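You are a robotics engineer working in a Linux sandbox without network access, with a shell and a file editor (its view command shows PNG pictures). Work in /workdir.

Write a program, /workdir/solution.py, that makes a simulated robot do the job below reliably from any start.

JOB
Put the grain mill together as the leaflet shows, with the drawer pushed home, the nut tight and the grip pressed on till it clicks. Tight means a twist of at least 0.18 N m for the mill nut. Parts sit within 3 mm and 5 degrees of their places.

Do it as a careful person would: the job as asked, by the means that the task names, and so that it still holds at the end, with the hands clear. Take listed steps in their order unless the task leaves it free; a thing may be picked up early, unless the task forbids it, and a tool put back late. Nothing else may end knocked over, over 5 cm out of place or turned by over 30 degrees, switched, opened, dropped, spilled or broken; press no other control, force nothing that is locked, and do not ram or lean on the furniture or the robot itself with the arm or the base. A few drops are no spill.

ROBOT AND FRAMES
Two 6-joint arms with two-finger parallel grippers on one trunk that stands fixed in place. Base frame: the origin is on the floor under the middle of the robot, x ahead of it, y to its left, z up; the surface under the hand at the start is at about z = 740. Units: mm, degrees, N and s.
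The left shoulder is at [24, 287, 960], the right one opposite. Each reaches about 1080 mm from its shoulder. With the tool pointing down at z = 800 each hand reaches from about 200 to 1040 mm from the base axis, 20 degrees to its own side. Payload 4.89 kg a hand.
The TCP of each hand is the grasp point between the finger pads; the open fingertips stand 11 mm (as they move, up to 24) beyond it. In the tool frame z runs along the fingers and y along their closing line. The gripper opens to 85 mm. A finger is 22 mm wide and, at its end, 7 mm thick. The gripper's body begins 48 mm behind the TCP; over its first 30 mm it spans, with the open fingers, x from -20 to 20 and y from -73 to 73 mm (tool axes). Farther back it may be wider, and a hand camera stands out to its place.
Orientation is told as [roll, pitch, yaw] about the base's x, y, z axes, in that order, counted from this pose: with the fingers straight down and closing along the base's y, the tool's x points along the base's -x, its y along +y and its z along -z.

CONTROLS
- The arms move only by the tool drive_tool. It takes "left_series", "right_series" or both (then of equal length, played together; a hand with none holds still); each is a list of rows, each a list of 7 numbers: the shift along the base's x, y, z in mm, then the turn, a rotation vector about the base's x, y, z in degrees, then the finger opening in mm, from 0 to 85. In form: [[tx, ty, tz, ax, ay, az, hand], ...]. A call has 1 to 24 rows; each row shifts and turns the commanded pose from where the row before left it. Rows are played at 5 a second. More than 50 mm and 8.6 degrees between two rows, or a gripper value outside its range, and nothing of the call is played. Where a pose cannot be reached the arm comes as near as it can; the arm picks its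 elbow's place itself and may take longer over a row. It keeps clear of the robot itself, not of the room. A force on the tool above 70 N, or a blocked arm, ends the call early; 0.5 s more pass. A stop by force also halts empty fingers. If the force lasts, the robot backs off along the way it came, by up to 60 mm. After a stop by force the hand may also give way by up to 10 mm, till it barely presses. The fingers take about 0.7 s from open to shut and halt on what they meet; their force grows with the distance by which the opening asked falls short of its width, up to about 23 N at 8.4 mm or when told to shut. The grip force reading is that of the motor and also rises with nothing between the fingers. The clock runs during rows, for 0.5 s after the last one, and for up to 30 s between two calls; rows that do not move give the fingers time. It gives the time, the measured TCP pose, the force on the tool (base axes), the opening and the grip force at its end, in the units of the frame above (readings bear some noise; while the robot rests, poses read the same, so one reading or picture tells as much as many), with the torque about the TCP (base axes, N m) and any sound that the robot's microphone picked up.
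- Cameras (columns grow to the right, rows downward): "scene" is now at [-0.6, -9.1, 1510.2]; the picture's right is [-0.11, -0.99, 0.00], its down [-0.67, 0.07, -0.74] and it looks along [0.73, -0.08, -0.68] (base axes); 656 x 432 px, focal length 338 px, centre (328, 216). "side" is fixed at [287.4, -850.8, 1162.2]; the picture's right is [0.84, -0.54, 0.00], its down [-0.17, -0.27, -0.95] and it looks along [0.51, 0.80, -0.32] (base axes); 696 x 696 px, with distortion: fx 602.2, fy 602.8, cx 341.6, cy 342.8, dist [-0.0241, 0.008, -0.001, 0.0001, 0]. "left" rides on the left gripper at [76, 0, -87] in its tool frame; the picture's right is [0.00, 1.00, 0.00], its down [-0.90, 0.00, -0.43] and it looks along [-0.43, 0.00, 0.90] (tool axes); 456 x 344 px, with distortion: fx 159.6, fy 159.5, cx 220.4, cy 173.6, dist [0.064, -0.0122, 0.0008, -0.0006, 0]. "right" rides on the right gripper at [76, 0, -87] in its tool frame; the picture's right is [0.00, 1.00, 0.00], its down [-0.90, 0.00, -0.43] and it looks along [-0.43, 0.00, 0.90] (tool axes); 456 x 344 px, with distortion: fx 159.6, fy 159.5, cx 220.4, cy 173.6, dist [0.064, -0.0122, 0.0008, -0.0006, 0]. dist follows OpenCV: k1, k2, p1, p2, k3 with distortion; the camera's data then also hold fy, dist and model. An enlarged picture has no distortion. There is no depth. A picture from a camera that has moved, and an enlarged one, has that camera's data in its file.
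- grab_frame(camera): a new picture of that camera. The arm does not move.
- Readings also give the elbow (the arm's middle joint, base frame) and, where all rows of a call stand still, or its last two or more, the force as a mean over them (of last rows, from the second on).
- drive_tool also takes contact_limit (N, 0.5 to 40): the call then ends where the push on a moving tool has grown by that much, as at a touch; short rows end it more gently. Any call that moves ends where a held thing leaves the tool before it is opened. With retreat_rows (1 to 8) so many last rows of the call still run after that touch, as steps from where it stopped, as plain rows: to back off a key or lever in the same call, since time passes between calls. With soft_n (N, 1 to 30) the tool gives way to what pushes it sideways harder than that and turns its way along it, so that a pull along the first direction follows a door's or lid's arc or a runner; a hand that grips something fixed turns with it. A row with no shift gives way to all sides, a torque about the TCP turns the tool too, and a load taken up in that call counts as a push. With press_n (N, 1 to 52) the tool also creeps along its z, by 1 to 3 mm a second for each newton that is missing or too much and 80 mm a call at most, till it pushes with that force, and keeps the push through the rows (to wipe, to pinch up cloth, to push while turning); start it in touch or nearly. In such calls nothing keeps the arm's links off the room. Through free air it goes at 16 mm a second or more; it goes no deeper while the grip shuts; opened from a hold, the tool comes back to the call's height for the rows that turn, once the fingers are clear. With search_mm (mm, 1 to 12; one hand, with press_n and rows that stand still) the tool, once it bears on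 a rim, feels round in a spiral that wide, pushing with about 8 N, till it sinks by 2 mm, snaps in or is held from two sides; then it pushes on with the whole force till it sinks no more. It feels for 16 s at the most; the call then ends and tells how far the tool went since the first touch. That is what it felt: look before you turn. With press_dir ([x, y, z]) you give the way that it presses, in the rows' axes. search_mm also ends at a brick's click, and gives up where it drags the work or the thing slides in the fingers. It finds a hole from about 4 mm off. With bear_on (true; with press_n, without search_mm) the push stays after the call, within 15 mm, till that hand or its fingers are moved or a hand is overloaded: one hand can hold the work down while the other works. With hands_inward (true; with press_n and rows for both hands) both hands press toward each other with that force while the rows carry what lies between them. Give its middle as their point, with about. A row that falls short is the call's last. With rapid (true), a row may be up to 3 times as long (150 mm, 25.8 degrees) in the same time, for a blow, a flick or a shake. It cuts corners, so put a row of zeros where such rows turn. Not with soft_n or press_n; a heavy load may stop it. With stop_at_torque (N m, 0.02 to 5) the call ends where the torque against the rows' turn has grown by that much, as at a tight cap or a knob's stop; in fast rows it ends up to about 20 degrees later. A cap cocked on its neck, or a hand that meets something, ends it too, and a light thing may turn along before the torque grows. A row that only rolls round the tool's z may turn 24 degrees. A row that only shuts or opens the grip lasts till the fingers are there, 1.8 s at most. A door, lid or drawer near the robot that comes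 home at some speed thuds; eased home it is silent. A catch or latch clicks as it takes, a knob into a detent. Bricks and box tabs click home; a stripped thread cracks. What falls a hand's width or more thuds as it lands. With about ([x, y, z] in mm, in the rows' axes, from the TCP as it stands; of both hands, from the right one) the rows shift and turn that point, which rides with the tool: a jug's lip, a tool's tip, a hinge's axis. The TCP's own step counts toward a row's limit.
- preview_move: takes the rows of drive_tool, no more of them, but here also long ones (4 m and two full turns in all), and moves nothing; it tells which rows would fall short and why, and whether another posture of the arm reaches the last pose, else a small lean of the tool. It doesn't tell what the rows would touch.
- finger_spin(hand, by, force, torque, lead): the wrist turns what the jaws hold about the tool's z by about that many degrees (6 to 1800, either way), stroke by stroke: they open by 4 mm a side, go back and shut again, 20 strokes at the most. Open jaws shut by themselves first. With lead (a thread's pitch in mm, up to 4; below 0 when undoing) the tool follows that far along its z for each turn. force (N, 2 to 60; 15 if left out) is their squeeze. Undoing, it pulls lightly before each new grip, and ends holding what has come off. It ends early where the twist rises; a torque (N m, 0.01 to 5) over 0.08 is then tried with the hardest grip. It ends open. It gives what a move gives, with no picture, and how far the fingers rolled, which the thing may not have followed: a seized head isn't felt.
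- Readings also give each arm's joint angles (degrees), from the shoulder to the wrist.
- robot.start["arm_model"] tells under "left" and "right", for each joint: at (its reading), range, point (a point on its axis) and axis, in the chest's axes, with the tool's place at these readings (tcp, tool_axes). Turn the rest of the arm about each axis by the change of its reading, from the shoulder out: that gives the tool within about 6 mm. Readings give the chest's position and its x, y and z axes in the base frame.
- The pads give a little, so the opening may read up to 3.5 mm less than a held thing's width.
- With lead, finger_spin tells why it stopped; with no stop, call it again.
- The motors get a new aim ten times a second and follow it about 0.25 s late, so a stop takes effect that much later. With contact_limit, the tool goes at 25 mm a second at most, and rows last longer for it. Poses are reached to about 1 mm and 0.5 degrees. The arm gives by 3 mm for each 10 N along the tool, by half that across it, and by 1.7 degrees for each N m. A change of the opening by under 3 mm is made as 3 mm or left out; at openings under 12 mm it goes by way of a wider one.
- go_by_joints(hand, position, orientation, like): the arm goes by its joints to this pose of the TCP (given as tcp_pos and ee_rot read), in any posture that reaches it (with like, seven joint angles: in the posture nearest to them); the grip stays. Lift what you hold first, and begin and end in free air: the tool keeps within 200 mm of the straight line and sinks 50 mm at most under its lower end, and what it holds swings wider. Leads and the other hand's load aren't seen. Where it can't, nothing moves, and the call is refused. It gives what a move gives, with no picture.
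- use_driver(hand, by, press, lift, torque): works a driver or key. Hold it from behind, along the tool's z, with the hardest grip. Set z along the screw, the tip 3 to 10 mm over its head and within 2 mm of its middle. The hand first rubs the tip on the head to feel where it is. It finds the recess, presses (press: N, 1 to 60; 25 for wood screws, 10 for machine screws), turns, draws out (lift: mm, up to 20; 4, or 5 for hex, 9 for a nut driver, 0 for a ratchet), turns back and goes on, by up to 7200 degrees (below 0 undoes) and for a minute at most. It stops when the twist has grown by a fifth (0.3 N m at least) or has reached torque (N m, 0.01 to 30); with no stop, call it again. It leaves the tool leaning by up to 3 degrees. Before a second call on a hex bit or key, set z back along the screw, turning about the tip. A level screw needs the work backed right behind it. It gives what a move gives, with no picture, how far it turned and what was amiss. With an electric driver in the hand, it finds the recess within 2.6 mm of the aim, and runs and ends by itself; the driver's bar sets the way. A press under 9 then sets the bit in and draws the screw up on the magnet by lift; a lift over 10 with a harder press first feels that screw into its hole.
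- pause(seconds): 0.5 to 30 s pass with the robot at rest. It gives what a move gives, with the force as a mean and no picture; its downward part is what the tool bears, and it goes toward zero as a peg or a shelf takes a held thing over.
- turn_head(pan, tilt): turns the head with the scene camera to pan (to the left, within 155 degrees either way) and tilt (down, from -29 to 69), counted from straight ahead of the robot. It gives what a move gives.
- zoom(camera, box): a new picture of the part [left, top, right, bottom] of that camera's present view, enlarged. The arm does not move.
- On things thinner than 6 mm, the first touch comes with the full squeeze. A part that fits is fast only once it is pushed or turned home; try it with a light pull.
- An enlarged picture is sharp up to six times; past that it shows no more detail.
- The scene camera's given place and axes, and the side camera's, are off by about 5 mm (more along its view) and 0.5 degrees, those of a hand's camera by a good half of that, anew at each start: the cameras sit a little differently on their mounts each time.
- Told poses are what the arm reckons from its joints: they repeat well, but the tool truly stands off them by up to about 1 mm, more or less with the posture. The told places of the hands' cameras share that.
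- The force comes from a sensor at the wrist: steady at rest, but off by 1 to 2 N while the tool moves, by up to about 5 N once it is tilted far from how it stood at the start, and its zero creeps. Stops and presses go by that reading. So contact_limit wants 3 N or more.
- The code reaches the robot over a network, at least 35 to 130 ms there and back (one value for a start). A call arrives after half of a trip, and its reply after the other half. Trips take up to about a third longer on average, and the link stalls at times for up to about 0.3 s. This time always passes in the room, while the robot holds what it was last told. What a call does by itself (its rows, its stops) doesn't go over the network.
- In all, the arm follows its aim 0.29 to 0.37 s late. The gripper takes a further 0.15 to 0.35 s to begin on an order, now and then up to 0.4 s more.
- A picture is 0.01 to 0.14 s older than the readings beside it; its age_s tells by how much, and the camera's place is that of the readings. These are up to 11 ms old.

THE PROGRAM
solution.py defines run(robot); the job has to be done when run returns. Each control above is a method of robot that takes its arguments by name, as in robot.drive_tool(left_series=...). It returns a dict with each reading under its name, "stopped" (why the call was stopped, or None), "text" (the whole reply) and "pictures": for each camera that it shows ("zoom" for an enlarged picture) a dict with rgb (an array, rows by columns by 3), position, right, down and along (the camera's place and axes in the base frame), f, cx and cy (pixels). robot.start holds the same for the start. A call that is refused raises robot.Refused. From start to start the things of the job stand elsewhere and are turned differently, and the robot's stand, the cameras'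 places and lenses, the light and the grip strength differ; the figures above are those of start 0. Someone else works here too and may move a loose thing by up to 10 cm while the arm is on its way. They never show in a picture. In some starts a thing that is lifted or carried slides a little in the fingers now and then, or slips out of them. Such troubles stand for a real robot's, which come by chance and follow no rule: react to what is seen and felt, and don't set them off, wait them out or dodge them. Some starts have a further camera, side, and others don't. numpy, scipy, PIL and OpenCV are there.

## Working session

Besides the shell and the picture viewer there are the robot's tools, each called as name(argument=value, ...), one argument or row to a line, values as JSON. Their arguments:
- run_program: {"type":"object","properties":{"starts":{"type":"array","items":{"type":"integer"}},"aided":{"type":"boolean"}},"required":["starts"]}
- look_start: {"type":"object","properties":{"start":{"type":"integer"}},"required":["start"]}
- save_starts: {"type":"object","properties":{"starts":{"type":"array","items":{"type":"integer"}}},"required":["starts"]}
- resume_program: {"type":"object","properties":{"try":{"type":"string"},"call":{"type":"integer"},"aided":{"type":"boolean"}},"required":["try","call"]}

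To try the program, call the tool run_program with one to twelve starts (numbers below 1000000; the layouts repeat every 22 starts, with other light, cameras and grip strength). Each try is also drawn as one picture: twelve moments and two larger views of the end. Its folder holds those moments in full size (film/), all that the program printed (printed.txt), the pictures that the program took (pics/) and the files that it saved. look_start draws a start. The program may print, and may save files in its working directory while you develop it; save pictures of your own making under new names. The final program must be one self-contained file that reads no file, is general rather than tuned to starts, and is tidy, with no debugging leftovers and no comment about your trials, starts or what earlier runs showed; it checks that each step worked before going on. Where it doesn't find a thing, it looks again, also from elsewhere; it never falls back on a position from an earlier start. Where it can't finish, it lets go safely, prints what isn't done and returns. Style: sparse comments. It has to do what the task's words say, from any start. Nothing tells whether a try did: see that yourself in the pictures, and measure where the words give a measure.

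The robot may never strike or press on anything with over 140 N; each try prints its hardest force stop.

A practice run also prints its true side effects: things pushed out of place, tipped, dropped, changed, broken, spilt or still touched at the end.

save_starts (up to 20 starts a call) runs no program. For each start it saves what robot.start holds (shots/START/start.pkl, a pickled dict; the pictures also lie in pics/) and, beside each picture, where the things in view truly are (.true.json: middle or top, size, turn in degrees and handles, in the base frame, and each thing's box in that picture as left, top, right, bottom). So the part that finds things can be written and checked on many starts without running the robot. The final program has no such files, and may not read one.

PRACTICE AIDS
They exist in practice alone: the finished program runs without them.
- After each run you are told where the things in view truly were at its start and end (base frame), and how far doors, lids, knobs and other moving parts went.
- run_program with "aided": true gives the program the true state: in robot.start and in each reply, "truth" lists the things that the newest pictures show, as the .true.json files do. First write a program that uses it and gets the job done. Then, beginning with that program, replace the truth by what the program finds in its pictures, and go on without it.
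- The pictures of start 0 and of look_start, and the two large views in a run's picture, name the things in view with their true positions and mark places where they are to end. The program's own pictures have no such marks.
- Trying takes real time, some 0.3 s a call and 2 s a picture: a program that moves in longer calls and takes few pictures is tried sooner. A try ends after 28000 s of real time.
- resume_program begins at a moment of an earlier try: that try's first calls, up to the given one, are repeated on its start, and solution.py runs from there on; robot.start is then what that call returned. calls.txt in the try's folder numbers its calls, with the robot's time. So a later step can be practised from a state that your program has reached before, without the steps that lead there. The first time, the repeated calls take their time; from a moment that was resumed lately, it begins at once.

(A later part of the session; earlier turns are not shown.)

```bash
cd /workdir && cat src/d_arm.py src/e_hand.py
```

```text
# ---------------------------------------------------------------- the robot's body

DOWN = turn('y', 180)
CAMERA = shift(76, 0, -87) @ turn('y', -25.5) @ turn('z', 90)
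JOINT_LOW = np.array([-100, -60, 14, -50, 14, -173.0])
JOINT_HIGH = np.array([100, 100, 155, 260, 166, 173.0])


def fingertip(opening):
    return 11 + 0.93 * (np.sqrt(57 ** 2 - (opening / 2 - 5) ** 2) - 42.9)


def gripper_shape(opening):
    tip, gap = fingertip(opening), opening / 2
    knuckle = np.array([np.interp(opening, [0, 40, 85], v) for v in ([53, 59, 64], [-60, -73, -84])])
    s = Shape()

    def link(a, b, half, width):
        across = half * unit([a[1] - b[1], b[0] - a[0]])
        reach = half * unit(np.subtract(b, a))
        s.prism([a - reach - across, b + reach - across, b + reach + across, a - reach + across], -width, width, 'dark')

    side_on = np.array([[0, 0, 1, 0], [1, 0, 0, 0], [0, 1, 0, 0], [0, 0, 0, 1.0]])
    for half_turn in (0, 180):
        s.at(turn('z', half_turn))
        s.prism([(-11, gap), (11, gap), (11, gap + 7), (-11, gap + 7)], tip - 38, tip - 2, 'dark')
        s.box(-9, 9, gap, gap + 7, tip - 2, tip, 'dark').box(-7.5, 7.5, gap + 7, gap + 13, tip - 38, tip - 6, 'dark')
        s.at(turn('z', half_turn) @ side_on)
        link((gap + 8, tip - 41), (gap + 24, tip - 46), 7, 14)
        link((gap + 24, tip - 46), knuckle, 7, 14)
        link((gap + 8, tip - 41), (13, -75), 6, 19.5)
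    s.at(side_on).prism([(-41, -100), (41, -100), (41, -78), (15, -47), (-15, -47), (-41, -78)], -18, 18, 'dark')
    s.at(np.eye(4)).lathe([(0, -200), (39, -200), (39, -97), (0, -97)], 'dark', 16)
    s.box(-55, -32, -20, 20, -119, -80, 'dark')
    return s.at(CAMERA).box(-14, 14, -14, 14, -26, -0.5, 'dark').box(-6, 6, 14, 60, -26, -10, 'dark').done(6)


class Gripper:
    """The hand's outline at an opening, as a shape and as points on it."""
    made = {}

    def __init__(self, opening):
        self.shape = gripper_shape(opening)
        points = np.vstack([self.shape.dots, self.shape.skin])
        cell = np.where(points[:, 2:] > -25, 5.0, 11.0)
        keys = np.c_[np.floor(points / cell), cell]
        self.points = points[np.unique(keys, axis=0, return_index=True)[1]]
        self.is_finger = self.points[:, 2] > fingertip(opening) - 34

    @classmethod
    def at(cls, opening):
        opening = int(np.clip(round(opening), 0, 85))
        if opening not in cls.made:
            cls.made[opening] = cls(opening)
        return cls.made[opening]


class Arm:
    """Kinematics of one arm, elbow up. Poses and joint sets may come in stacks."""

    def __init__(self, start, side):
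        model = start['arm_model'][side]
        points, across = np.array(model['point']), np.array(model['axis'][1])
        flat = points - np.outer(points @ across, across)
        self.sign = -1.0 if side == 'left' else 1.0
        self.shoulder = points[0] + start['chest position']
        self.upper, self.fore = np.linalg.norm(flat[3] - flat[1]), np.linalg.norm(flat[4] - flat[3])
        self.wrist = abs((points[6] - points[4]) @ np.array(model['axis'][5]))
        self.offset = (points[6] - points[0]) @ across
        self.tool = abs((np.array(model['tcp']) - points[5]) @ np.array(model['axis'][6]))

    @staticmethod
    def plane(bearing):
        c, s, zero = np.cos(bearing), np.sin(bearing), np.zeros_like(bearing)
        return np.stack([c, s, zero], -1), np.stack([-s, c, zero], -1)

    def joints(self, T):
        """Joint angles for the poses; NaN where out of reach."""
        x, z = T[..., :3, 0], T[..., :3, 2]
        w = T[..., :3, 3] - self.tool * z - self.shoulder
        with np.errstate(invalid='ignore'):
            bearing = np.arctan2(w[..., 1], w[..., 0]) - np.arcsin(self.offset / np.hypot(w[..., 0], w[..., 1]))
            u, v = self.plane(bearing)
            a = unit(np.cross(z, v))
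            r, h = ((w - self.wrist * a) * u).sum(-1), (w - self.wrist * a)[..., 2]
            elbow = np.arccos((r ** 2 + h ** 2 - self.upper ** 2 - self.fore ** 2) / (2 * self.upper * self.fore))
        lift = np.arctan2(r, h) - np.arctan2(self.fore * np.sin(elbow), self.upper + self.fore * np.cos(elbow))
        pitch = lift + elbow + np.arctan2(a[..., 2], (a * u).sum(-1))
        swing = np.arccos(np.clip(self.sign * (z * v).sum(-1), -1, 1))
        roll = np.arctan2(-(np.cross(a, x) * z).sum(-1), -(a * x).sum(-1))
        return np.degrees(np.stack([self.sign * bearing, lift, elbow, pitch, swing, self.sign * roll], -1))

    def links(self, q):
        bearing, lift, elbow, pitch, swing, roll = np.moveaxis(np.radians(q), -1, 0)[..., None]
        u, v = self.plane(self.sign * bearing[..., 0])
        knee = self.shoulder + self.upper * (np.sin(lift) * u + np.cos(lift) * UP)
        end = knee + self.fore * (np.sin(lift + elbow) * u + np.cos(lift + elbow) * UP)
        a = np.cos(pitch - lift - elbow) * u + np.sin(pitch - lift - elbow) * UP
        z = np.sin(swing) * np.cross(v, a) + self.sign * np.cos(swing) * v
        x = -np.cos(roll) * a - np.sin(self.sign * roll) * np.cross(z, a)
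        return knee, end, v, a, x, z

    def pose(self, q):
        _, end, v, a, x, z = self.links(q)
        T = np.zeros(np.shape(q)[:-1] + (4, 4))
        T[..., :3, :] = np.stack([x, np.cross(z, x), z, end + self.offset * v + self.wrist * a + self.tool * z], -1)
        T[..., 3, 3] = 1
        return T

    def balls(self, q):
        """Centres of balls of radius BALL that cover the forearm and the wrist."""
        knee, end, v, a, _, z = self.links(q)
        first = end + self.offset * v
        second = first + self.wrist * a
        rods = ((knee, end, 8), (end - 25 * self.sign * v, first, 5), (first - 25 * a, second, 4),
                (second - 25 * z, second + 40 * z, 3))
        return np.stack([p + (e - p) * t for p, e, n in rods for t in np.linspace(0, 1, n)], -2)

    @staticmethod
    def slack(q):
        return np.nan_to_num(np.minimum(q - JOINT_LOW, JOINT_HIGH - q).min(-1), nan=-1.0)


BALL = 52.0


class Relief:
    """Height map of the table's things, widened by a few margins, for clearance tests."""
    CELL, ORIGIN, SIZE = 1.5, np.array([150.0, -900.0]), (800, 1200)
    MARGINS = (2.0, 5.0, 10.0, 20.0)

    def __init__(self, things):
        height = np.full(self.SIZE, TABLE, np.float32)
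        tris = np.vstack([np.empty((0, 3, 3))] + [apply(T, s.tris[s.normals @ T[2, :3] > 1e-3]) for s, T in things])
        cells = np.round((tris[..., 1::-1] - self.ORIGIN[::-1]) / self.CELL * 16).astype(np.int32)
        tops = tris[..., 2].max(1)
        for i in np.argsort(tops):
            cv2.fillConvexPoly(height, cells[i], float(tops[i]), cv2.LINE_8, 4)
        self.height = height

    @cached_property
    def wide(self):
        return [self.widened(self.height, m / self.CELL) for m in self.MARGINS]

    @cached_property
    def domes(self):
        coarse = cv2.dilate(self.height, np.ones((5, 5), np.uint8))[::4, ::4]
        return np.max([self.widened(coarse, r / (4 * self.CELL)) + np.sqrt(BALL ** 2 - max(r - 12, 0) ** 2)
                       for r in (24, 36, 48, 60)], 0)

    @staticmethod
    def widened(height, cells):
        size = 2 * max(1, round(cells)) + 1
        return cv2.dilate(height, cv2.getStructuringElement(cv2.MORPH_ELLIPSE, (size, size)))

    def cells(self, points, step=1):
        ij = np.nan_to_num((points[..., :2] - self.ORIGIN) / (self.CELL * step) + 0.5).astype(int)
        return np.clip(ij[..., 0], 0, self.SIZE[0] // step - 1), np.clip(ij[..., 1], 0, self.SIZE[1] // step - 1)

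    def under(self, points):
        return self.height[self.cells(points)]

    def room(self, points, lift=1.0):
        """The widest margin that each stack of points keeps; `lift` scales the margin asked for below them."""
        ij, room = self.cells(points), np.zeros(points.shape[:-2])
        if not points.shape[-2]:
            return room + self.MARGINS[-1]
        for margin, height in zip(self.MARGINS, self.wide):
            room = np.where((points[..., 2] - height[ij]).min(-1) >= max(lift * margin, 0.7), margin, room)
        return room

    def rise_needed(self, points):
        """How far each stack of points has to rise to pass safely; below zero where it could sink."""
        return (self.wide[2][self.cells(points)] + 16 - points[..., 2]).max(-1)

    def ball_room(self, centres):
        return (centres[..., 2] - self.domes[self.cells(centres, 4)]).min(-1)


def placed(T, points):
    return points @ np.swapaxes(T[..., :3, :3], -1, -2) + T[..., None, :3, 3]
# ---------------------------------------------------------------- moving and looking

class Setback(Exception):
    """A step did not go as meant; it may be tried again."""


class Hand:
    def __init__(self, cell, side):
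        self.cell, self.side = cell, side
        self.arm = Arm(cell.robot.start, side)
        self.opening = min(85.0, float(self.read('grip_width')))
        self.outward = -self.arm.sign
        self.home = shift(420, 540 * self.outward, 1090) @ DOWN
        self.perch = shift(620, 300 * self.outward, 1090) @ DOWN
        self.holds, self.hold, self.held_width = None, None, 0.0

    def read(self, name):
        return np.array(self.cell.reading[f'{self.side}_{name}'], float)

    @property
    def pose(self):
        T = shift(*self.read('tcp_pos'))
        T[:3, :3] = Rotation.from_euler('xyz', self.read('ee_rot'), degrees=True).as_matrix()
        return T @ DOWN

    @property
    def width(self):
        return float(self.read('grip_width'))

    @property
    def parked(self):
        return distance(self.pose, self.home) < 20

    @property
    def other(self):
        return next(hand for hand in self.cell.hands if hand is not self)

    def rows(self, steps, **options):
        """Plays steps of six numbers; returns why they were cut short, or None."""
        series = [[*map(float, step), float(self.opening)] for step in steps]
        for i in range(0, len(series), 24):
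            stopped = self.cell.call('drive_tool', **{f'{self.side}_series': series[i:i + 24]}, **options)['stopped']
            if self.holds and self.width < (0.5 * self.held_width if 'left the tool' in str(stopped) else 0.5):
                name, self.holds = self.holds, None
                log('LOST', name, (self.pose @ self.hold)[:3, 3].round(0))  # DEV
                self.cell.lose(name, 'slipped out of the fingers', self.pose @ self.hold)
            if stopped:
                return stopped
        return None

    def follow(self, poses, pace=45.0, **options):
        """Goes through the poses in straight pieces of at most `pace` mm a row."""
        steps, here = [], self.pose
        for T in poses:
            step = np.r_[T[:3, 3] - here[:3, 3], twist_between(here, T)]
            count = int(max(np.linalg.norm(step[:3]) / pace, np.linalg.norm(step[3:]) / min(8.3, pace / 3.5))) + 1
            steps, here = steps + [step / count] * count, T
        return self.rows(steps, **options)

    def slide(self, offset, pace=10.0, **options):
        count = int(np.linalg.norm(offset) / pace) + 1
        return self.rows([np.r_[offset, 0, 0, 0] / count] * count, **options)

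    def settle(self, goal):
        """Reaches a nearby pose closely; the joints ignore very small steps, so it comes in by a larger one."""
        aside = self.arm.pose(self.arm.joints(goal) + [0.25, -0.35, -0.2, 0.25, 0.25, 0.25])
        for _ in range(3):
            stopped = self.follow([aside, aside, goal], 25)
            if stopped:
                raise Setback(stopped)
            if distance(self.pose, goal) < 0.3:
                return

    def feel(self, offset, limit, pace=1.0):
        """Slides until something resists; returns whether it did."""
        stopped = self.slide(offset, pace, contact_limit=limit)
        log('feel', np.round(offset, 1), stopped and stopped[:17], self.pose[:3, 3].round(1), self.read('force'), self.width)  # DEV
        return bool(stopped)

    def sink(self, level, limit=4.0):
        """Goes down to a level, or until it bears twice at one height; returns how far above the level it is."""
        caught = np.inf
        for _ in range(25):
            left = self.pose[2, 3] - level
            quick = left > 16 and caught > left + 4
            if not self.feel(UP * -(left - 10 if quick else min(left, 16)), 8 if quick else limit, 4 if quick else 1):
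                if not quick and left <= 16:
                    break
                continue
            left = self.pose[2, 3] - level
            if caught - left < 1:
                break
            caught = left
            self.slide(UP * 2.5)
        return self.pose[2, 3] - level

    def set_fingers(self, opening):
        self.opening = float(np.clip(opening, 0, 85))
        self.rows([np.zeros(6)])

    def withdraw(self, opening, back=45.0):
        self.set_fingers(opening)
        self.slide(self.pose[:3, 2] * -back, 15)

    def reaches(self, poses, relief, slack=0.0):
        """Which poses the arm can take with its links clear of the table's things, the trunk and the other arm."""
        q = self.arm.joints(poses)
        balls = np.nan_to_num(self.arm.balls(q))
        parked = self.other.arm.balls(self.other.arm.joints(self.other.home))
        apart = np.linalg.norm(balls[..., 7::2, None, :] - parked[7::2], axis=-1).min((-1, -2)) > 2 * BALL + 40
        trunk = (np.hypot(balls[..., 7:, 0], balls[..., 7:, 1]) > 300 + 20 * min(slack, 0)).all(-1)
        return (self.arm.slack(q) > slack) & (relief.ball_room(balls) > 8) & apart & trunk

    def strain(self, poses, relief, openings):
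        """How awkward each pose is, with the fingers at these openings; infinite where it can't be taken."""
        cost = np.where(self.reaches(poses, relief, 1), np.maximum(14 - self.arm.slack(self.arm.joints(poses)), 0) / 7, np.inf)
        able = np.flatnonzero(np.isfinite(cost))
        room = np.full(len(able), 20.0)
        for gripper in map(Gripper.at, openings):
            room = np.minimum(room, relief.room(placed(poses[able], gripper.points[gripper.is_finger]), 0))
            room = np.minimum(room, relief.room(placed(poses[able], gripper.points[~gripper.is_finger]), 0.5))
        cost[able] += np.interp(room, [0, 2, 5, 10, 20], [1e9, 3, 1.2, 0.4, 0])
        return np.where(cost < 1e8, cost, np.inf)

    def sweep(self, start, end, pace):
        """Poses along the straight way in joint space, one row apart."""
        start, end = self.arm.joints(start), self.arm.joints(end)
        T = self.arm.pose(np.linspace(start, end, 25))
        moved = np.linalg.norm(np.diff(T[:, :3, 3], axis=0), axis=1)
        turned = np.array([np.linalg.norm(twist_between(a, b)) for a, b in zip(T, T[1:])])
        effort = np.r_[0, np.cumsum(np.maximum(moved / pace, turned / min(8.3, pace / 3.5)) + 1e-6)] * 1.04
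        share = np.interp(np.linspace(0, effort[-1], int(effort[-1]) + 2), effort, np.linspace(0, 1, 25))
        return self.arm.pose(start + share[1:, None] * (end - start))

    def body(self):
        """Points on the hand and on what it holds, in the tool's frame."""
        points = Gripper.at(self.width).points
        return np.vstack([points, apply(self.hold, SHAPES[self.holds].cloud)]) if self.holds else points

    def route(self, goal, relief, pace):
        """A clear way to the goal: out of the clutter, across, and in again."""
        points = self.body()

        def clear(poses, margin):
            return self.reaches(poses, relief, -3).all() and relief.room(placed(poses, points)).min() >= margin

        def exits(T):
            inward = unit((self.arm.shoulder - T[:3, 3]) * [1, 1, 0])
            least = min(relief.room(apply(T, points)), 5)
            for rise, slant in [(0, 0), *itertools.product((25, 50, 90, 140, 200, 270), (0, 0.4, 1.0, -0.7))]:
                way = np.array([shift(*(UP + slant * inward) * h) @ T for h in np.linspace(0, rise, rise // 20 + 1)])
                if clear(way[-1:], 10) and (rise == 0 or clear(way[1:], least)):
                    yield rise * (1 + abs(slant)), way[-1]

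        pairs = sorted(itertools.product(exits(self.pose), exits(goal)), key=lambda pair: pair[0][0] + pair[1][0])
        for margin, via in itertools.product((20, 10), ([], [self.perch])):
            for (_, first), (_, last) in pairs[:60]:
                stops = [first, *via, last]
                way = np.concatenate([self.sweep(a, b, pace) for a, b in zip(stops, stops[1:])])
                if clear(way, 10) and (len(way) < 4 or clear(way[1:-2], margin)):
                    return [first, first, *way, last, goal]
        raise Setback('no clear way for the arm')

    def low_route(self, goal, relief):
        """A way that keeps a load just above what it passes and well over the table; None if there is none."""
        start, points, least, best = self.pose, self.body(), np.inf, None
        straight = np.array([start, *self.sweep(start, goal, 11)])
        bow = np.outer(np.sin(np.linspace(0, np.pi, len(straight))), np.cross(UP, (goal - start)[:3, 3]))
        for bend in (0, -0.15, 0.15, -0.3, 0.3, -0.5, 0.5):
            way = straight.copy()
            way[:, :3, 3] += bend * bow
            way[1:-1, 2, 3] = min(start[2, 3], goal[2, 3])
            way[:, 2, 3] += np.maximum(relief.rise_needed(placed(way, points)), 0)
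            way[:, 2, 3] += 20 * np.argmax([self.reaches(shift(z=rise) @ way, relief, -3) for rise in range(0, 200, 20)], 0)
            ramps = 30 * np.maximum(np.abs(np.subtract.outer(range(len(way)), range(len(way)))) - 2, 0)
            way[:, 2, 3] = (grey_closing(way[:, 2, 3], 9) - ramps).max(1)
            overhang = np.maximum(self.cell.front + 110 - (way @ self.hold)[:, 0, 3], 0)
            cost = (way[:, 2, 3] - TABLE + 3 * overhang).sum() * (1 + 2 * bend ** 2)
            if cost < least and self.reaches(way, relief, -3).all():
                least, best = cost, [way[0], *way[:-1:2], way[-1], way[-1], goal]
        return best

    def travel(self, goal):
        if not self.other.parked and goal is not self.home:
            self.other.travel(self.other.home)
        pace, relief = 30.0 if self.holds else 45.0, self.cell.relief()
        stopped = self.follow(self.holds and self.low_route(goal, relief) or self.route(goal, relief, pace), pace)
        if stopped or distance(self.pose, goal) > 8:
            raise Setback(f'the arm did not get through: {stopped}')

    def park(self):
        """Frees the fingers, rises out of the clutter and goes home."""
        if self.opening < 3:
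            self.withdraw(self.width + 14)
        if not self.parked:
            self.slide(UP * max(960 - self.pose[2, 3], 0), 20)
            self.travel(self.home)

    def view(self, box):
        reply = self.cell.robot.zoom(camera=self.side, box=[float(b) for b in box])
        return View(reply['pictures']['zoom'], self.side, self.cell.mounts, self.blockers(self.pose))

    def blockers(self, pose):
        load = [(SHAPES[self.holds], pose @ self.hold)] if self.holds else []
        return [(Gripper.at(self.width).shape, pose)] + load

    def sees(self, pose, points, things, slack=8.0):
        """Which of the points the camera would see from a pose."""
        eye = pose @ CAMERA
        q = apply(inverse(eye), points)
        return (np.abs(q[:, :2]) < q[:, 2:] * [1.1, 0.85]).all(1) & ~hidden(eye, q, things + self.blockers(pose), slack)

    def view_of(self, points, border=12.0):
        """A list with an enlarged picture of the points; empty if they are out of sight."""
        lens = self.cell.robot.start['pictures'][self.side]
        size = np.array(lens['rgb'].shape[1::-1], float)
        q = apply(inverse(self.pose @ CAMERA @ self.cell.mounts[self.side]), points)
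        q = q[q[:, 2] > 15]
        if not len(q):
            return []
        xy = q[:, :2] / q[:, 2:]
        r2 = np.minimum((xy ** 2).sum(1, keepdims=True), 3.0)
        k1, k2 = lens.get('dist', (0, 0))[:2]
        uv = [lens['cx'], lens['cy']] + lens['f'] * xy * (1 + k1 * r2 + k2 * r2 ** 2)
        low, high = np.clip(uv.min(0), 0, size), np.clip(uv.max(0), 0, size)
        if (high - low).min() <= 0:
            return []
        half = size * np.clip((((high - low) / 2 + border * lens['f'] / np.median(q[:, 2])) / size).max(), 1 / 12, 0.5)
        middle = np.clip((low + high) / 2, half, size - half)
        return [self.view([*np.maximum(middle - half, 0), *np.minimum(middle + half, size)])]

    def tiles(self):
        height, width = self.cell.robot.start['pictures'][self.side]['rgb'].shape[:2]
        return [self.view([x * width, y * height, (x + 0.35) * width, (y + 0.35) * height])
                for y in (0.02, 0.32) for x in (0.16, 0.46)]
```

```bash
cd /workdir && cat src/f_cell.py
```

```text
# ---------------------------------------------------------------- what stands where

PARTS = ('drawer', 'bed stone', 'runner', 'hopper', 'crank', 'washer', 'nut', 'grip')
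SOUGHT = ('board:1', 'board:2', 'leaflet', 'hopper', 'drawer', 'runner', 'bed stone', 'rests', 'crank', 'nut', 'grip', 'washer')
UNKNOWN = Shape().box(0, 900, -800, 800, 0, SHAFT_TOP + 5, 'dark').box(180, 900, -800, 800, 0, 270, 'dark').done(200)
SURE = 0.3
MOUNT_SPREAD = (3, 3, 4, 0.3, 0.3, 0.3)


def shape_of(name):
    return SHAPES[name.split(':')[0]]


class Cell:
    """The robot, and where each thing is believed to be."""

    def __init__(self, robot):
        self.robot, self.reading = robot, robot.start
        self.mounts = {'left': np.eye(4), 'right': np.eye(4)}
        self.hands = [Hand(self, side) for side in self.mounts]
        self.poses, self.fitted, self.unexplored, self.sounds = {}, [], shift(500, 0, TABLE), ''
        self.unsure, self.lost = set(), {}
        self.rounds = itertools.cycle([(0, 250, 0), (50, 120, -20), (-60, 400, 20)])

    def call(self, name, **arguments):
        try:
            self.reading = getattr(self.robot, name)(**arguments)
        except self.robot.Refused as refusal:
            raise Setback(str(refusal))
        self.sounds += str(self.reading.get('heard', ''))
        if self.reading.get('heard'): log('HEARD', self.reading['heard'])  # DEV
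        return self.reading

    def note(self, name, pose):
        """Notes a thing's new pose; the housing takes the fitted parts along."""
        for part in self.fitted * (name == 'housing'):
            self.poses[part] = pose @ inverse(self.poses[name]) @ self.poses[part]
        self.poses[name] = pose

    def lose(self, name, how, seen_last):
        self.poses.pop(name, None)
        self.lost.setdefault(name, seen_last[:3, 3])
        self.unsure.add(name)
        raise Setback(f'the {name} {how}')

    @property
    def front(self):
        """Where the table's near edge is at the most, judging by the boards on it."""
        return max([T[0, 3] - 420 for name, T in self.poses.items() if name.startswith('board')], default=430)

    def on_mill(self, name):
        return name in self.poses and self.poses[name][2, 3] > TABLE + 60

    def things(self, *but):
        return [(shape_of(name), T) for name, T in self.poses.items() if name not in but]

    def relief(self, *but):
        return Relief(self.things(*but) + ([] if self.unexplored is None else [(UNKNOWN, self.unexplored)]))

    def supported(self, name, pose, sight=-UP):
        """A part's pose, moved along a line of sight until the part just rests on what is under it."""
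        points, relief = apply(pose, SHAPES[name].cloud), Relief(self.things(name))
        floors = np.array([relief.under(points + offset) for offset in ring(3, 6)])
        floors[floors > points[:, 2].min() + 12] = TABLE
        rise = np.clip(0, (floors.min(0) - points[:, 2]).max(), (floors.max(0) - points[:, 2]).max())
        return shift(*sight * rise / sight[2]) @ pose if abs(rise) < 10 else pose

    def scan(self):
        """Pictures of the table from two places for each hand; each scan has other places."""
        x, y, spin = next(self.rounds)
        shots = []
        for hand in self.hands:
            for ahead, lean in ((590 + x, 0), (830 + min(x, 0), -12)):
                hand.travel(shift(ahead, y * hand.outward, 1075) @ turn('z', spin * hand.outward) @ turn('y', lean) @ DOWN)
                shots.append(hand.tiles())
        return shots

    def circle(self, point):
        """Overviews of a place from four sides."""
        overviews, relief = [], self.relief()
        for spin in next(self.rounds)[2] + np.array([45, 135, -135, -45]):
            T = shift(*point[:2], 1075) @ turn('z', spin) @ shift(-54) @ DOWN
            costs = [hand.strain(T[None], relief, [85])[0] + hand.parked for hand in self.hands]
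            if np.isfinite(min(costs)):
                hand = self.hands[np.argmin(costs)]
                hand.travel(T)
                views = hand.tiles()
                self.devviews += views  # DEV
                overviews.append(Overview(views))
        return overviews

    def calibrate(self, hand):
        """Corrects the hand camera's mount from looks at the housing with the wrist turned many ways."""
        shape, relief = SHAPES['housing'], self.relief()
        target, sight = apply(self.poses['housing'], (0, 0, 70)), turn('y', -18)[:3, 2]
        stances = []
        for spin, lean, side in itertools.product(range(0, 360, 20), range(-40, 41, 20), (-25, 0, 25)):
            T = turn('z', spin) @ turn('x', side) @ turn('y', lean) @ DOWN
            ray, eye = T[:3, :3] @ sight, apply(T, CAMERA[:3, 3])
            if ray[2] < -0.68:
                stances.append(shift(*target + ray * (1015 + eye[2] - target[2]) / ray[2] - eye) @ T)
        stances = np.array(stances)
        stances = stances[hand.reaches(stances, relief, 8) & (relief.room(placed(stances, Gripper.at(85).points)) >= 20)]
        turns = np.einsum('aij,bij->ab', stances[:, :3, :3], stances[:, :3, :3])
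        chosen = [int(turns.sum(1).argmin())]
        while len(chosen) < 5:
            chosen.append(int(turns[:, chosen].max(1).argmin()))
        views = []
        for T in sorted(stances[chosen], key=lambda T: hand.arm.joints(T)[5]):
            hand.travel(T)
            views += hand.view_of(apply(self.poses['housing'], shape.cloud))
        results = []
        for half_turn in (0, 180):
            self.mounts[hand.side] = np.eye(4)
            pose, share = fit(shape, self.poses['housing'] @ turn('z', half_turn), views, (5, 5, 0.1, 0.02, 0.02, 2),
                              (5, 4, 3, 2, 1.2, 0.8, 0.5, 0.5), mount_spread=MOUNT_SPREAD)
            results.append((share, pose, self.mounts[hand.side]))
        share, self.poses['housing'], self.mounts[hand.side] = max(results, key=lambda r: r[0])
        snap('calibrate', views, [(shape, self.poses['housing'])])  # DEV
        log('calibrate', hand.side, round(share, 2), self.mounts[hand.side][:3, 3].round(1), err('housing', self.poses['housing']))  # DEV

        if share < 0.6:
            self.mounts[hand.side] = np.eye(4)
            raise Setback('the housing is not where it was')

    def seek(self, name, overviews):
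        """The pose of a thing that agrees best with the overviews, and how well."""
        boards = [T for key, T in self.poses.items() if key.startswith('board') and key != name]

        def allowed(places):
            if name.startswith('board'):
                return np.all([np.linalg.norm(places - T[:3, 3], axis=1) > 200 for T in boards]
                              + [places[:, 2] < TABLE + 1], 0)
            if name == 'leaflet':
                return (places[:, 2] < TABLE + 1) & (places[:, 0] > self.poses['housing'][0, 3])
            return True

        if name == 'rests':
            return max((fit(SHAPES[name], T @ turn('z', a), overviews, [0.01] * 6, (1.5,), self.things(name))[::-1]
                        for T in boards for a in (0, 180)), key=lambda r: r[0], default=(0.0, None))
        carried = self.fitted * (name == 'housing')
        arguments = name.split(':')[0], overviews, self.things(name, *carried), allowed
        score, pose = search(*arguments)
        if name in self.unsure or (name in PARTS and score < SURE):
            self.unsure.add(name)
            for lie in range(1, len(ATTITUDES[name])):
                score, pose = max((score, pose), search(*arguments, lie), key=lambda r: r[0])
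        if carried and score:
            # Under its parts the housing looks alike from all four sides.
            pose = pose @ turn('z', 90 * round(twist_between(pose, self.poses[name])[2] / 90))
        return score, pose

    def find(self, name, overviews):
        """Notes where a thing shows in the overviews: where it was, or else wherever it agrees best."""
        score, pose = 0.0, None
        if name in self.poses:
            score, pose = judge(shape_of(name), self.poses[name], overviews, self.things(name), ON_FLOOR)
            log('still', name, round(score, 2), err(name, pose))  # DEV
        if score < 1.4 * SURE or name in self.unsure:
            score, pose = max((score, pose), self.seek(name, overviews), key=lambda r: r[0])
            log('find', name, round(score, 2), err(name, pose))  # DEV
        if score < 1.8 * SURE and name in self.lost:
            overviews, others = overviews + self.circle(self.lost[name]), self.things(name)
            snap('circle_' + name, self.devviews, []); pickle.dump((name, self.lost[name], dict(self.poses)), open(f"rummage_{STATE['n']:03d}.pkl", 'wb'))  # DEV
            results = [self.seek(name, overviews), rummage(name, overviews, others, self.lost[name])]
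            for s_, p_ in results: log('rummage', name, round(s_, 2), err(name, p_), p_ is not None and round(angle_between(p_[:3, 2], UP)))  # DEV
            score, pose = max(results, key=lambda r: r[0])
        if score > SURE:
            self.note(name, self.supported(name, pose) if name in PARTS else pose)

    def take_stock(self, shots, names):
        overviews = [Overview(views) for views in shots]
        self.devviews = [view for views in shots for view in views]; snap('scan', self.devviews, [])  # DEV
        for name in sorted(names, key=lambda name: name in self.lost):
            self.find(name, overviews)
        if 'housing' not in self.poses:
            raise Setback('the housing is not to be seen')

    def explore(self):
        """The first look over the table; until it is done, the arms keep above whatever may stand there."""
        shots = self.scan()
        self.take_stock(shots, ['housing'])
        self.unexplored = shift(self.poses['housing'][0, 3] - 120, 0, TABLE)
        for hand in self.hands[::-1]:
            self.calibrate(hand)
        self.take_stock(shots, SOUGHT)
        for _ in range(2):
            missing = [name for name in SOUGHT if name not in self.poses]
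            if set(missing) - {'rests'}:
                self.take_stock(self.scan(), missing)
        self.unexplored = None

    def survey(self):
        """Looks over the table again for everything that is not yet part of the mill."""
        self.take_stock(self.scan(), ['housing'] + [name for name in SOUGHT if name not in self.fitted and not self.on_mill(name)])
```

```bash
cd /workdir && cat src/g_work.py
```

```text
# ---------------------------------------------------------------- taking and placing

SEEN = 0.45
FURROWS_SHOW = 0.09


class Way:
    """Where a part is to go: the grasps that may be used, the poses in which it may end, the offset from which it
    comes in, and how far above the end the fingers may stop."""

    def __init__(self, grasps, ends, back, short=0.0):
        self.grasps, self.ends, self.back, self.short = grasps, ends, back, short

    def choices(self, hold, width):
        return self.ends, np.zeros(len(self.ends))


class WayAside(Way):
    """To one of some open spots, as near the right way up as the grasp allows; the part topples the rest."""

    def __init__(self, name, spots):
        super().__init__(GRASPS[name] + SPARE_GRASPS[name], None, UP * 40)
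        self.name, self.spots = name, np.array([shift(*spot) @ turn('z', a) for spot in spots for a in range(0, 360, 20)])

    def choices(self, hold, width):
        shape, usual, ends, costs = SHAPES[self.name], ATTITUDES[self.name][0], [], []
        for T in [usual] + [turn('y', lean) @ DOWN @ hold for lean in range(-90, 91, 10)]:
            T = resting(shape, shift(*-apply(T, shape.middle)) @ T)
            drop = max(3 - apply(T @ inverse(hold), Gripper.at(width).points)[:, 2].min(), 0)
            if drop < 25:
                ends += list(self.spots @ shift(z=drop) @ T)
                costs += [askew(self.name, T) / 8 + drop / 4] * len(self.spots)
        return np.array(ends), np.array(costs)


def askew(name, pose):
    """By how many degrees a part is off its usual tilt."""
    off = abs(angle_between(pose[:3, 2], UP) - angle_between(ATTITUDES[name][0][:3, 2], UP))
    return min(off, 180 - off) if name == 'washer' else off


def best_fit(shape, starts, *arguments):
    return max((fit(shape, T, *arguments) for T in starts), key=lambda result: result[1])


def squared(name, pose):
    """A lying round part's pose, turned about its axis so that its y is level."""
    lying = name in (*ROUND, 'runner') and abs(pose[2, 2]) < 0.9
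    return pose @ turn('z', heading(-pose[2, :3])) if lying else pose


def calmed(name, pose):
    """The nearest pose in which the part could rest on a level floor."""
    up = max((pose[:3, :3] @ attitude[2, :3] for attitude in ATTITUDES[name]), key=lambda v: v[2])
    return nudged(pose, np.r_[0, 0, 0, unit(np.cross(up, UP)) * angle_between(up, UP)], apply(pose, SHAPES[name].middle))


class Worker(Cell):
    """Plans, takes and carries."""

    def place_costs(self, hand, hold, width, way, relief):
        ends, cost = way.choices(hold, width)
        tools = ends @ inverse(hold)
        cost[~hand.reaches(tools @ shift(z=-45), relief)] = np.inf
        for offset, openings in ((UP * way.short, [width, width + 8]), (way.back, [width])):
            able = np.isfinite(cost)
            cost[able] += hand.strain(shift(*offset) @ tools[able], relief, openings)
        return cost

    def pick_costs(self, hand, grasps, pose, relief):
        at = pose @ np.array([g.frame for g in grasps])
        turned = 3 - np.einsum('nij,ij->n', at[:, :3, :3], hand.pose[:3, :3])
        cost = np.array([g.cost for g in grasps]) + np.where(at[:, 2, 2] < -0.3, turned / 10, np.inf)
        for width, opening in {(g.width, g.opening) for g in grasps}:
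            alike = np.array([(g.width, g.opening) == (width, opening) for g in grasps])
            for poses, shut in ((at, True), (at @ shift(z=-20), False), (at @ shift(z=-45), False), (shift(z=25) @ at, False)):
                able = np.flatnonzero(np.isfinite(cost) & alike)
                cost[able] += hand.strain(poses[able], relief, [opening] + [width] * shut) * (1 if shut else 0.2)
        return cost

    def plan(self, name, way, hands=None, without=None):
        """The hand and grasp that take the part most easily from where it is to the end of the way, if any do."""
        relief, least, best = self.relief(name, without), np.inf, (None, None)
        any_spin = isinstance(way, WayAside) and name in (*ROUND, 'runner')
        for hand in hands or self.hands:
            picks, known = self.pick_costs(hand, way.grasps, self.poses[name], relief) + 0.3 * hand.parked, {}
            for k in np.argsort(picks):
                if picks[k] >= least or len(known) == 80:
                    break
                grasp, hold = way.grasps[k], inverse(way.grasps[k].settled)
                kind = tuple(hold[:3, 2:].round(2).flat) if any_spin else k
                if kind not in known:
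                    known[kind] = self.place_costs(hand, hold, grasp.width, way, relief).min()
                if picks[k] + known[kind] < least:
                    least, best = picks[k] + known[kind], (hand, grasp)
        log('plan', name, type(way).__name__, round(least, 1), best[0] and best[0].side, best[1] and ((self.poses[name] @ best[1].frame)[:3, 2].round(2), inverse(best[1].frame)[:3, 3].round(0), round(best[1].cost, 1)))  # DEV
        return best

    def stances(self, hand, poses, points, things):
        """Those of the poses that are clear, with how well each shows the points."""
        relief, poses, points = self.relief(), np.array(poses), points[::max(1, len(points) // 40)]
        clear = hand.reaches(poses, relief, 1) & (relief.room(placed(poses, hand.body())) >= 10)
        return [(hand.sees(T, points, things).mean(), T) for T in poses[clear]]

    def upper_half(self, name):
        points = apply(self.poses[name], SHAPES[name].cloud)
        return points[np.argsort(-points[:, 2])[:len(points) // 2]]

    def aside(self, hand, name, near):
        """A list with the place beside and above `near` that shows a part best; empty if none is clear."""
        offsets = [offset + UP * rise for offset in ring(75, 8) for rise in (25, 70)] + [-near[:3, 2] * 60]
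        stances = self.stances(hand, [shift(*offset) @ near for offset in offsets], self.upper_half(name), self.things(name))
        return [T for _, T in sorted(stances, key=lambda r: distance(r[1], hand.pose) / 2000 - r[0])[:1]]

    def inspect(self, name):
        """Looks at a part from above, from two sides, to learn how it lies."""
        points = self.upper_half(name)
        top = np.r_[points[:, :2].mean(0), points[:, 2].max()]
        poses = [shift(*top + UP * rise) @ turn('z', a) @ DOWN @ shift(10) for a in range(0, 360, 30) for rise in (55, 110, 170)]
        for hand in sorted(self.hands, key=lambda hand: distance(hand.perch, self.poses[name])):
            pairs = [(first[0] + second[0] - (first[1][2, 3] + second[1][2, 3]) / 400, first[1], second[1])
                     for first, second in itertools.combinations(self.stances(hand, poses, points, self.things(name)), 2)
                     if 80 < np.linalg.norm(twist_between(first[1], second[1])) < 130]
            if pairs:
                hand.set_fingers(85)
                self.study(hand, name, max(pairs, key=lambda pair: pair[0])[1:])
                break
        self.unsure.discard(name)

    def refit(self, name, views):
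        """Fits a loose part to close views, from more starts if one does not settle it."""
        shape, pose, others = SHAPES[name], self.poses[name], self.things(name)
        middle = apply(pose, shape.middle)
        sight = unit(sum(unit(middle - view.pose[:3, 3]) for view in views))

        def best(starts, tilt):
            fits = [fit(shape, T, views, (4, 4, 3, tilt, tilt, 5 if len(turns_for(name, T, 180)) > 1 else 0.01),
                        (3, 2, 1.2, 0.7, 0.5), others) for T in starts]
            found, share = max(fits, key=lambda result: result[1])
            return squared(name, found), share

        starts = [pose @ turn('z', a) for a in ((0, 20, 40) if name == 'runner' else (0,))]
        if name == 'nut' or (name in self.unsure and name in ROUND):
            lies = [turn('z', a) @ T @ shift(*-shape.middle) for T in ATTITUDES[name] for a in turns_for(name, T, 30)]
            floor = apply(pose, shape.cloud)[:, 2].min()
            starts += [shift(*middle[:2], floor) @ resting(shape, T) for T in lies]
        found, share = best(starts, 4)
        if share < 0.65:
            found, share = best([found] + [shift(*d) @ pose for d in (-9 * sight, 9 * sight, *ring(5, 4))], 4)
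        calm, calm_share = best([calmed(name, found)], 0.01)
        log('refit', name, round(share, 2), round(calm_share, 2), round(angle_between(found[:3, 2], UP), 1))  # DEV
        if calm_share > share - 0.05:
            found, share = calm, calm_share
        if name == 'bed stone':
            found = self.furrowed(found, views)
        return self.supported(name, found, sight), share

    @staticmethod
    def furrowed(pose, views):
        """Of the bed stone's pose and its flipped twin, the one that has the furrows where they show."""
        twins = [pose, pose @ shift(z=20) @ turn('x', 180)]
        facing = [(unit(view.pose[:3, 3] - pose[:3, 3]) @ T[:3, 2], k, view) for k, T in enumerate(twins) for view in views]
        _, k, view = max(facing, key=lambda r: r[0])
        log('furrows', k, round(furrows_aligned(twins[k], [view])[1], 3))  # DEV
        return squared('bed stone', twins[k if furrows_aligned(twins[k], [view])[1] > FURROWS_SHOW else 1 - k])

    def study(self, hand, name, stances, views=()):
        """Looks at a loose part from each stance and corrects its pose; returns all the views."""
        shape, views, found = SHAPES[name], list(views), self.poses[name]
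        for T in stances:
            hand.travel(T)
            latest = hand.view_of(apply(self.poses[name], shape.cloud), 25 if name in self.unsure else 12)
            views += latest
            found, share = self.refit(name, views) if latest else (found, 0.0)
            still = fit(shape, found, latest, (1, 1, 1, 0.01, 0.01, 0.01), (1.5, 0.8), self.things(name))[1]
            log('study', name, round(share, 2), round(still, 2), 'moved', (apply(found, shape.middle) - apply(self.poses[name], shape.middle)).round(1), 'tilt', round(angle_between(found[:3, 2], UP), 1), err(name, found))  # DEV
            snap('study_' + name, views, [(shape, found)])  # DEV
            if min(share, still) < SEEN:
                self.lose(name, 'is not where it was', self.poses[name])
        self.poses[name] = found
        return views

    def find_slot(self, hand, views):
        """Turns the bed stone's pose so that its x runs along the slot; returns whether a mouth of it showed clearly."""
        name = 'bed stone'
        pose, others, relief = furrows_aligned(self.poses[name], views)[0], self.things(name), self.relief()
        mouths = np.array([pose @ turn('z', a) @ shift(29.1, 0, 3) for a in range(0, 360, 30)])
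        places = ((-38, 0, 0, 75), (-25, 20, 0, 75), (-25, 0, 70, 75), (-25, 0, -70, 75), (0, -30, 120, 70),
                  (0, -30, -120, 70), (-38, 0, 0, 150), (-20, 0, 110, 130), (-20, 0, -110, 130))
        stances = np.array([shift(*pose[:3, 3]) @ turn('z', a) @ turn('y', lean) @ DOWN @ shift(x, y, -back)
                            for a in range(0, 360, 20) for lean, x, y, back in places])
        stances = stances[hand.reaches(stances, relief, 3) & (relief.room(placed(stances, hand.body())) >= 10)]
        shows = np.zeros((len(stances), 6))
        for k, T in enumerate(stances):
            facing = np.einsum('ij,ij->i', unit(apply(T, CAMERA[:3, 3]) - mouths[:, :3, 3]), mouths[:, :3, 0])
            shows[k] = (facing * hand.sees(T, mouths[:, :3, 3], others, 1)).reshape(2, 6).max(0)
        dark, shown = np.zeros(6), np.zeros(6)
        for _ in range(4):
            gain = np.maximum(np.minimum(shows, 0.6) - shown, 0).sum(1)
            if gain.max(initial=0) < 0.1:
                break
            k = np.argmax(gain - np.array([np.linalg.norm(twist_between(T, hand.pose)) for T in stances]) / 400)
            hand.travel(stances[k])
            for view in hand.view_of(apply(pose, SHAPES[name].cloud), 4):
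                near = fit(SHAPES[name], pose, [view], (1, 1, 1, 0.01, 0.01, 0.01), (1.2, 0.7, 0.4), others)[0]
                seen, facing = notch_evidence(near, view, others)
                dark = np.where(facing > shown, seen, dark)
                log('notch', seen, facing, shows[k])  # DEV
                snap('notch', [view], [(SHAPES[name], near)])  # DEV
            shown = np.maximum(shown, shows[k])
            if dark.max() > 0.28:
                break
        self.poses[name] = pose @ turn('z', 30 * np.argmax(dark))
        log('slot', dark, err(name, self.poses[name]))  # DEV
        return np.diff(np.sort(dark))[-1] > (0.15 if shown.min() < 0.4 else 0.06)

    def close_on(self, hand, name, grasp):
        """Moves in and shuts the fingers; returns where the intended grasp lies in the tool's frame."""
        at, gripper = self.poses[name] @ grasp.frame, Gripper.at(grasp.width)
        tips = apply(at, gripper.points[gripper.is_finger])
        # A grasp close to the floor takes its height from a touch.
        deeper = UP * (-5 if (tips[:, 2] - self.relief(name).under(tips)).min() < 2.5 else 0)
        hand.settle(at @ shift(z=-32))
        if hand.feel(at[:3, 2] * 26, 5, 4) or hand.feel(at[:3, 3] + deeper - hand.pose[:3, 3], 4, 1.2):
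            if (inverse(at) @ hand.pose)[2, 3] < -3:
                hand.slide(at[:3, 2] * -45)
                raise Setback(f'the fingers met something on the way to the {name}')
            hand.slide(UP * 1.2)
        hand.set_fingers(0)
        log('closed', name, hand.width, hand.read('grip_force'), hand.read('force'), (hand.pose[:3, 3] - at[:3, 3]).round(1))  # DEV
        if not -4.5 < hand.width - grasp.width < 3:
            hand.withdraw(grasp.opening)
            raise Setback(f'the fingers did not close on the {name}')
        return inverse(hand.pose) @ at

    def take(self, name, way, slot=False):
        """Takes a part up in a grasp that suits the way; returns the hand, or None if there is no such grasp."""
        if name in self.unsure:
            self.inspect(name)
        hand, grasp = self.plan(name, way)
        if hand is None or (slot and askew(name, self.poses[name]) > 20):
            return None
        hand.set_fingers(grasp.opening)
        before = self.poses[name] @ grasp.frame @ shift(z=-45)
        views = self.study(hand, name, [*self.aside(hand, name, before), before])
        if slot and not self.find_slot(hand, views):
            return None
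        grasp = self.plan(name, way, [hand])[1]
        if grasp is None:
            return None
        before = self.poses[name] @ grasp.frame @ shift(z=-45)
        if abs(hand.opening - grasp.opening) > 1:
            hand.set_fingers(grasp.opening)
        if distance(before, hand.pose) > 12 or np.linalg.norm(twist_between(before, hand.pose)) > 25:
            self.study(hand, name, [before], views)
        miss = self.close_on(hand, name, grasp)
        hand.holds, hand.held_width = name, hand.width
        hand.hold = shift(miss[0, 3], 0, miss[2, 3]) @ inverse(grasp.settled)
        self.lost.pop(name, None)
        pose, mill = self.poses.pop(name), self.poses['housing']
        threaded = np.hypot(*(pose - mill)[:2, 3]) < 6
        hand.slide(UP * (mill[2, 3] + SHAFT_TOP + 15 - pose[2, 3] if threaded else 25), 5)
        log('lifted', hand.width, hand.read('force'), hand.read('moment'))  # DEV
        self.check_load(hand)
        return hand

    def check_load(self, hand):
        """Measures how the part sits in the fingers."""
        shape, tool = SHAPES[hand.holds], hand.pose
        expected = tool @ hand.hold
        views = hand.view_of(apply(expected, shape.cloud), 12)
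        arguments = views, (1.5, 0.7, 1.5, 2, 4, 2), (2, 1.2, 0.7, 0.4), self.things(), tool[:3, :3]
        pose, share = fit(shape, expected, *arguments)
        for spins in ((0,), (-26, -13, 13, 26) * (hand.holds == 'crank')):
            if share < 0.7:
                slides = itertools.product((-5, 0, 5), (-4, 0, 4, 9), (-10, 0, 10), spins)
                starts = [tool @ shift(x, 0, z) @ turn('y', a) @ hand.hold @ turn('z', spin) for x, z, a, spin in slides]
                pose, share = best_fit(shape, [pose] + starts, *arguments)
        if hand.holds in ROUND:
            pose = pose @ turn('z', -twist_between(np.eye(4), inverse(expected) @ pose)[2])
        if hand.holds == 'bed stone':
            aligned, contrast = furrows_aligned(pose, views)
            pose = aligned if contrast > FURROWS_SHOW else pose
        log('load', hand.holds, round(share, 2), (apply(inverse(tool) @ pose, shape.middle) - apply(hand.hold, shape.middle)).round(2), twist_between(hand.hold, inverse(tool) @ pose).round(1), err(hand.holds, pose))  # DEV
        snap('load_' + hand.holds, views, [(shape, pose)])  # DEV
        if share < SEEN:
            raise Setback(f'the {hand.holds} has shifted in the fingers')
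        hand.hold = inverse(tool) @ pose

    def best_end(self, hand, way):
        """The index of the way's end that suits the held part best."""
        cost = self.place_costs(hand, hand.hold, hand.held_width, way, self.relief())
        ends = way.choices(hand.hold, hand.held_width)[0]
        roll = hand.arm.joints(ends @ inverse(hand.hold))[:, 5] - hand.arm.joints(hand.pose)[5]
        cost += np.nan_to_num(np.abs(roll)) / 200
        if np.isinf(cost.min()):
            raise Setback(f'the {hand.holds} cannot be placed from this grasp')
        return np.argmin(cost)

    def let_go(self, hand, gap=14):
        name, hand.holds = hand.holds, None
        self.poses[name] = hand.pose @ hand.hold
        hand.withdraw(hand.held_width + gap)

    def way_aside(self, name):
        """To the roomiest spot on each side of the table's near part."""
        taken = cKDTree(np.argwhere(self.relief(name).height[::4, ::4] > TABLE + 1) * 4 * Relief.CELL + Relief.ORIGIN)
        best = []
        for hand in self.hands:
            spots = np.array([(x, y * hand.outward) for x in max(self.front + 170, 480) + np.arange(0, 200, 20) for y in range(40, 460, 20)])
            room = np.minimum(taken.query(spots)[0] - SHAPES[name].radius, 90)
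            best.append((*spots[np.argmax(room - np.linalg.norm(spots - (600, 260 * hand.outward), axis=1) / 10)], TABLE))
        return WayAside(name, best)

    def put_down(self, hand):
        """Lowers the held part onto an open spot by touch."""
        name, way = hand.holds, self.way_aside(hand.holds)
        end = way.choices(hand.hold, hand.held_width)[0][self.best_end(hand, way)]
        goal = end @ inverse(hand.hold)
        hand.travel(shift(*way.back) @ goal)
        hand.sink(goal[2, 3] - 15)
        self.let_go(hand)
        log('put down', name, self.poses[name][:3, 3], 'askew', round(askew(name, end)), 'tool', goal[:3, 2], (hand.pose @ shift(z=45) - goal)[:3, 3].round(1))  # DEV
        if askew(name, end) > 8:
            self.unsure.add(name)

    def set_aside(self, name):
        """Moves a part to an open spot and rights it, or else moves a loose part that hems it in."""
        loose = [other for other in PARTS if other in self.poses and other not in self.fitted]
        for other in sorted(loose, key=lambda other: distance(self.poses[other], self.poses[name]))[:4]:
            if other == name or self.plan(name, self.way_aside(name), without=other)[0]:
                hand = self.take(other, self.way_aside(other))
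                if hand:
                    self.put_down(hand)
                    return self.survey() if other in self.unsure else None
        raise Setback(f'the {name} cannot be reached')
```

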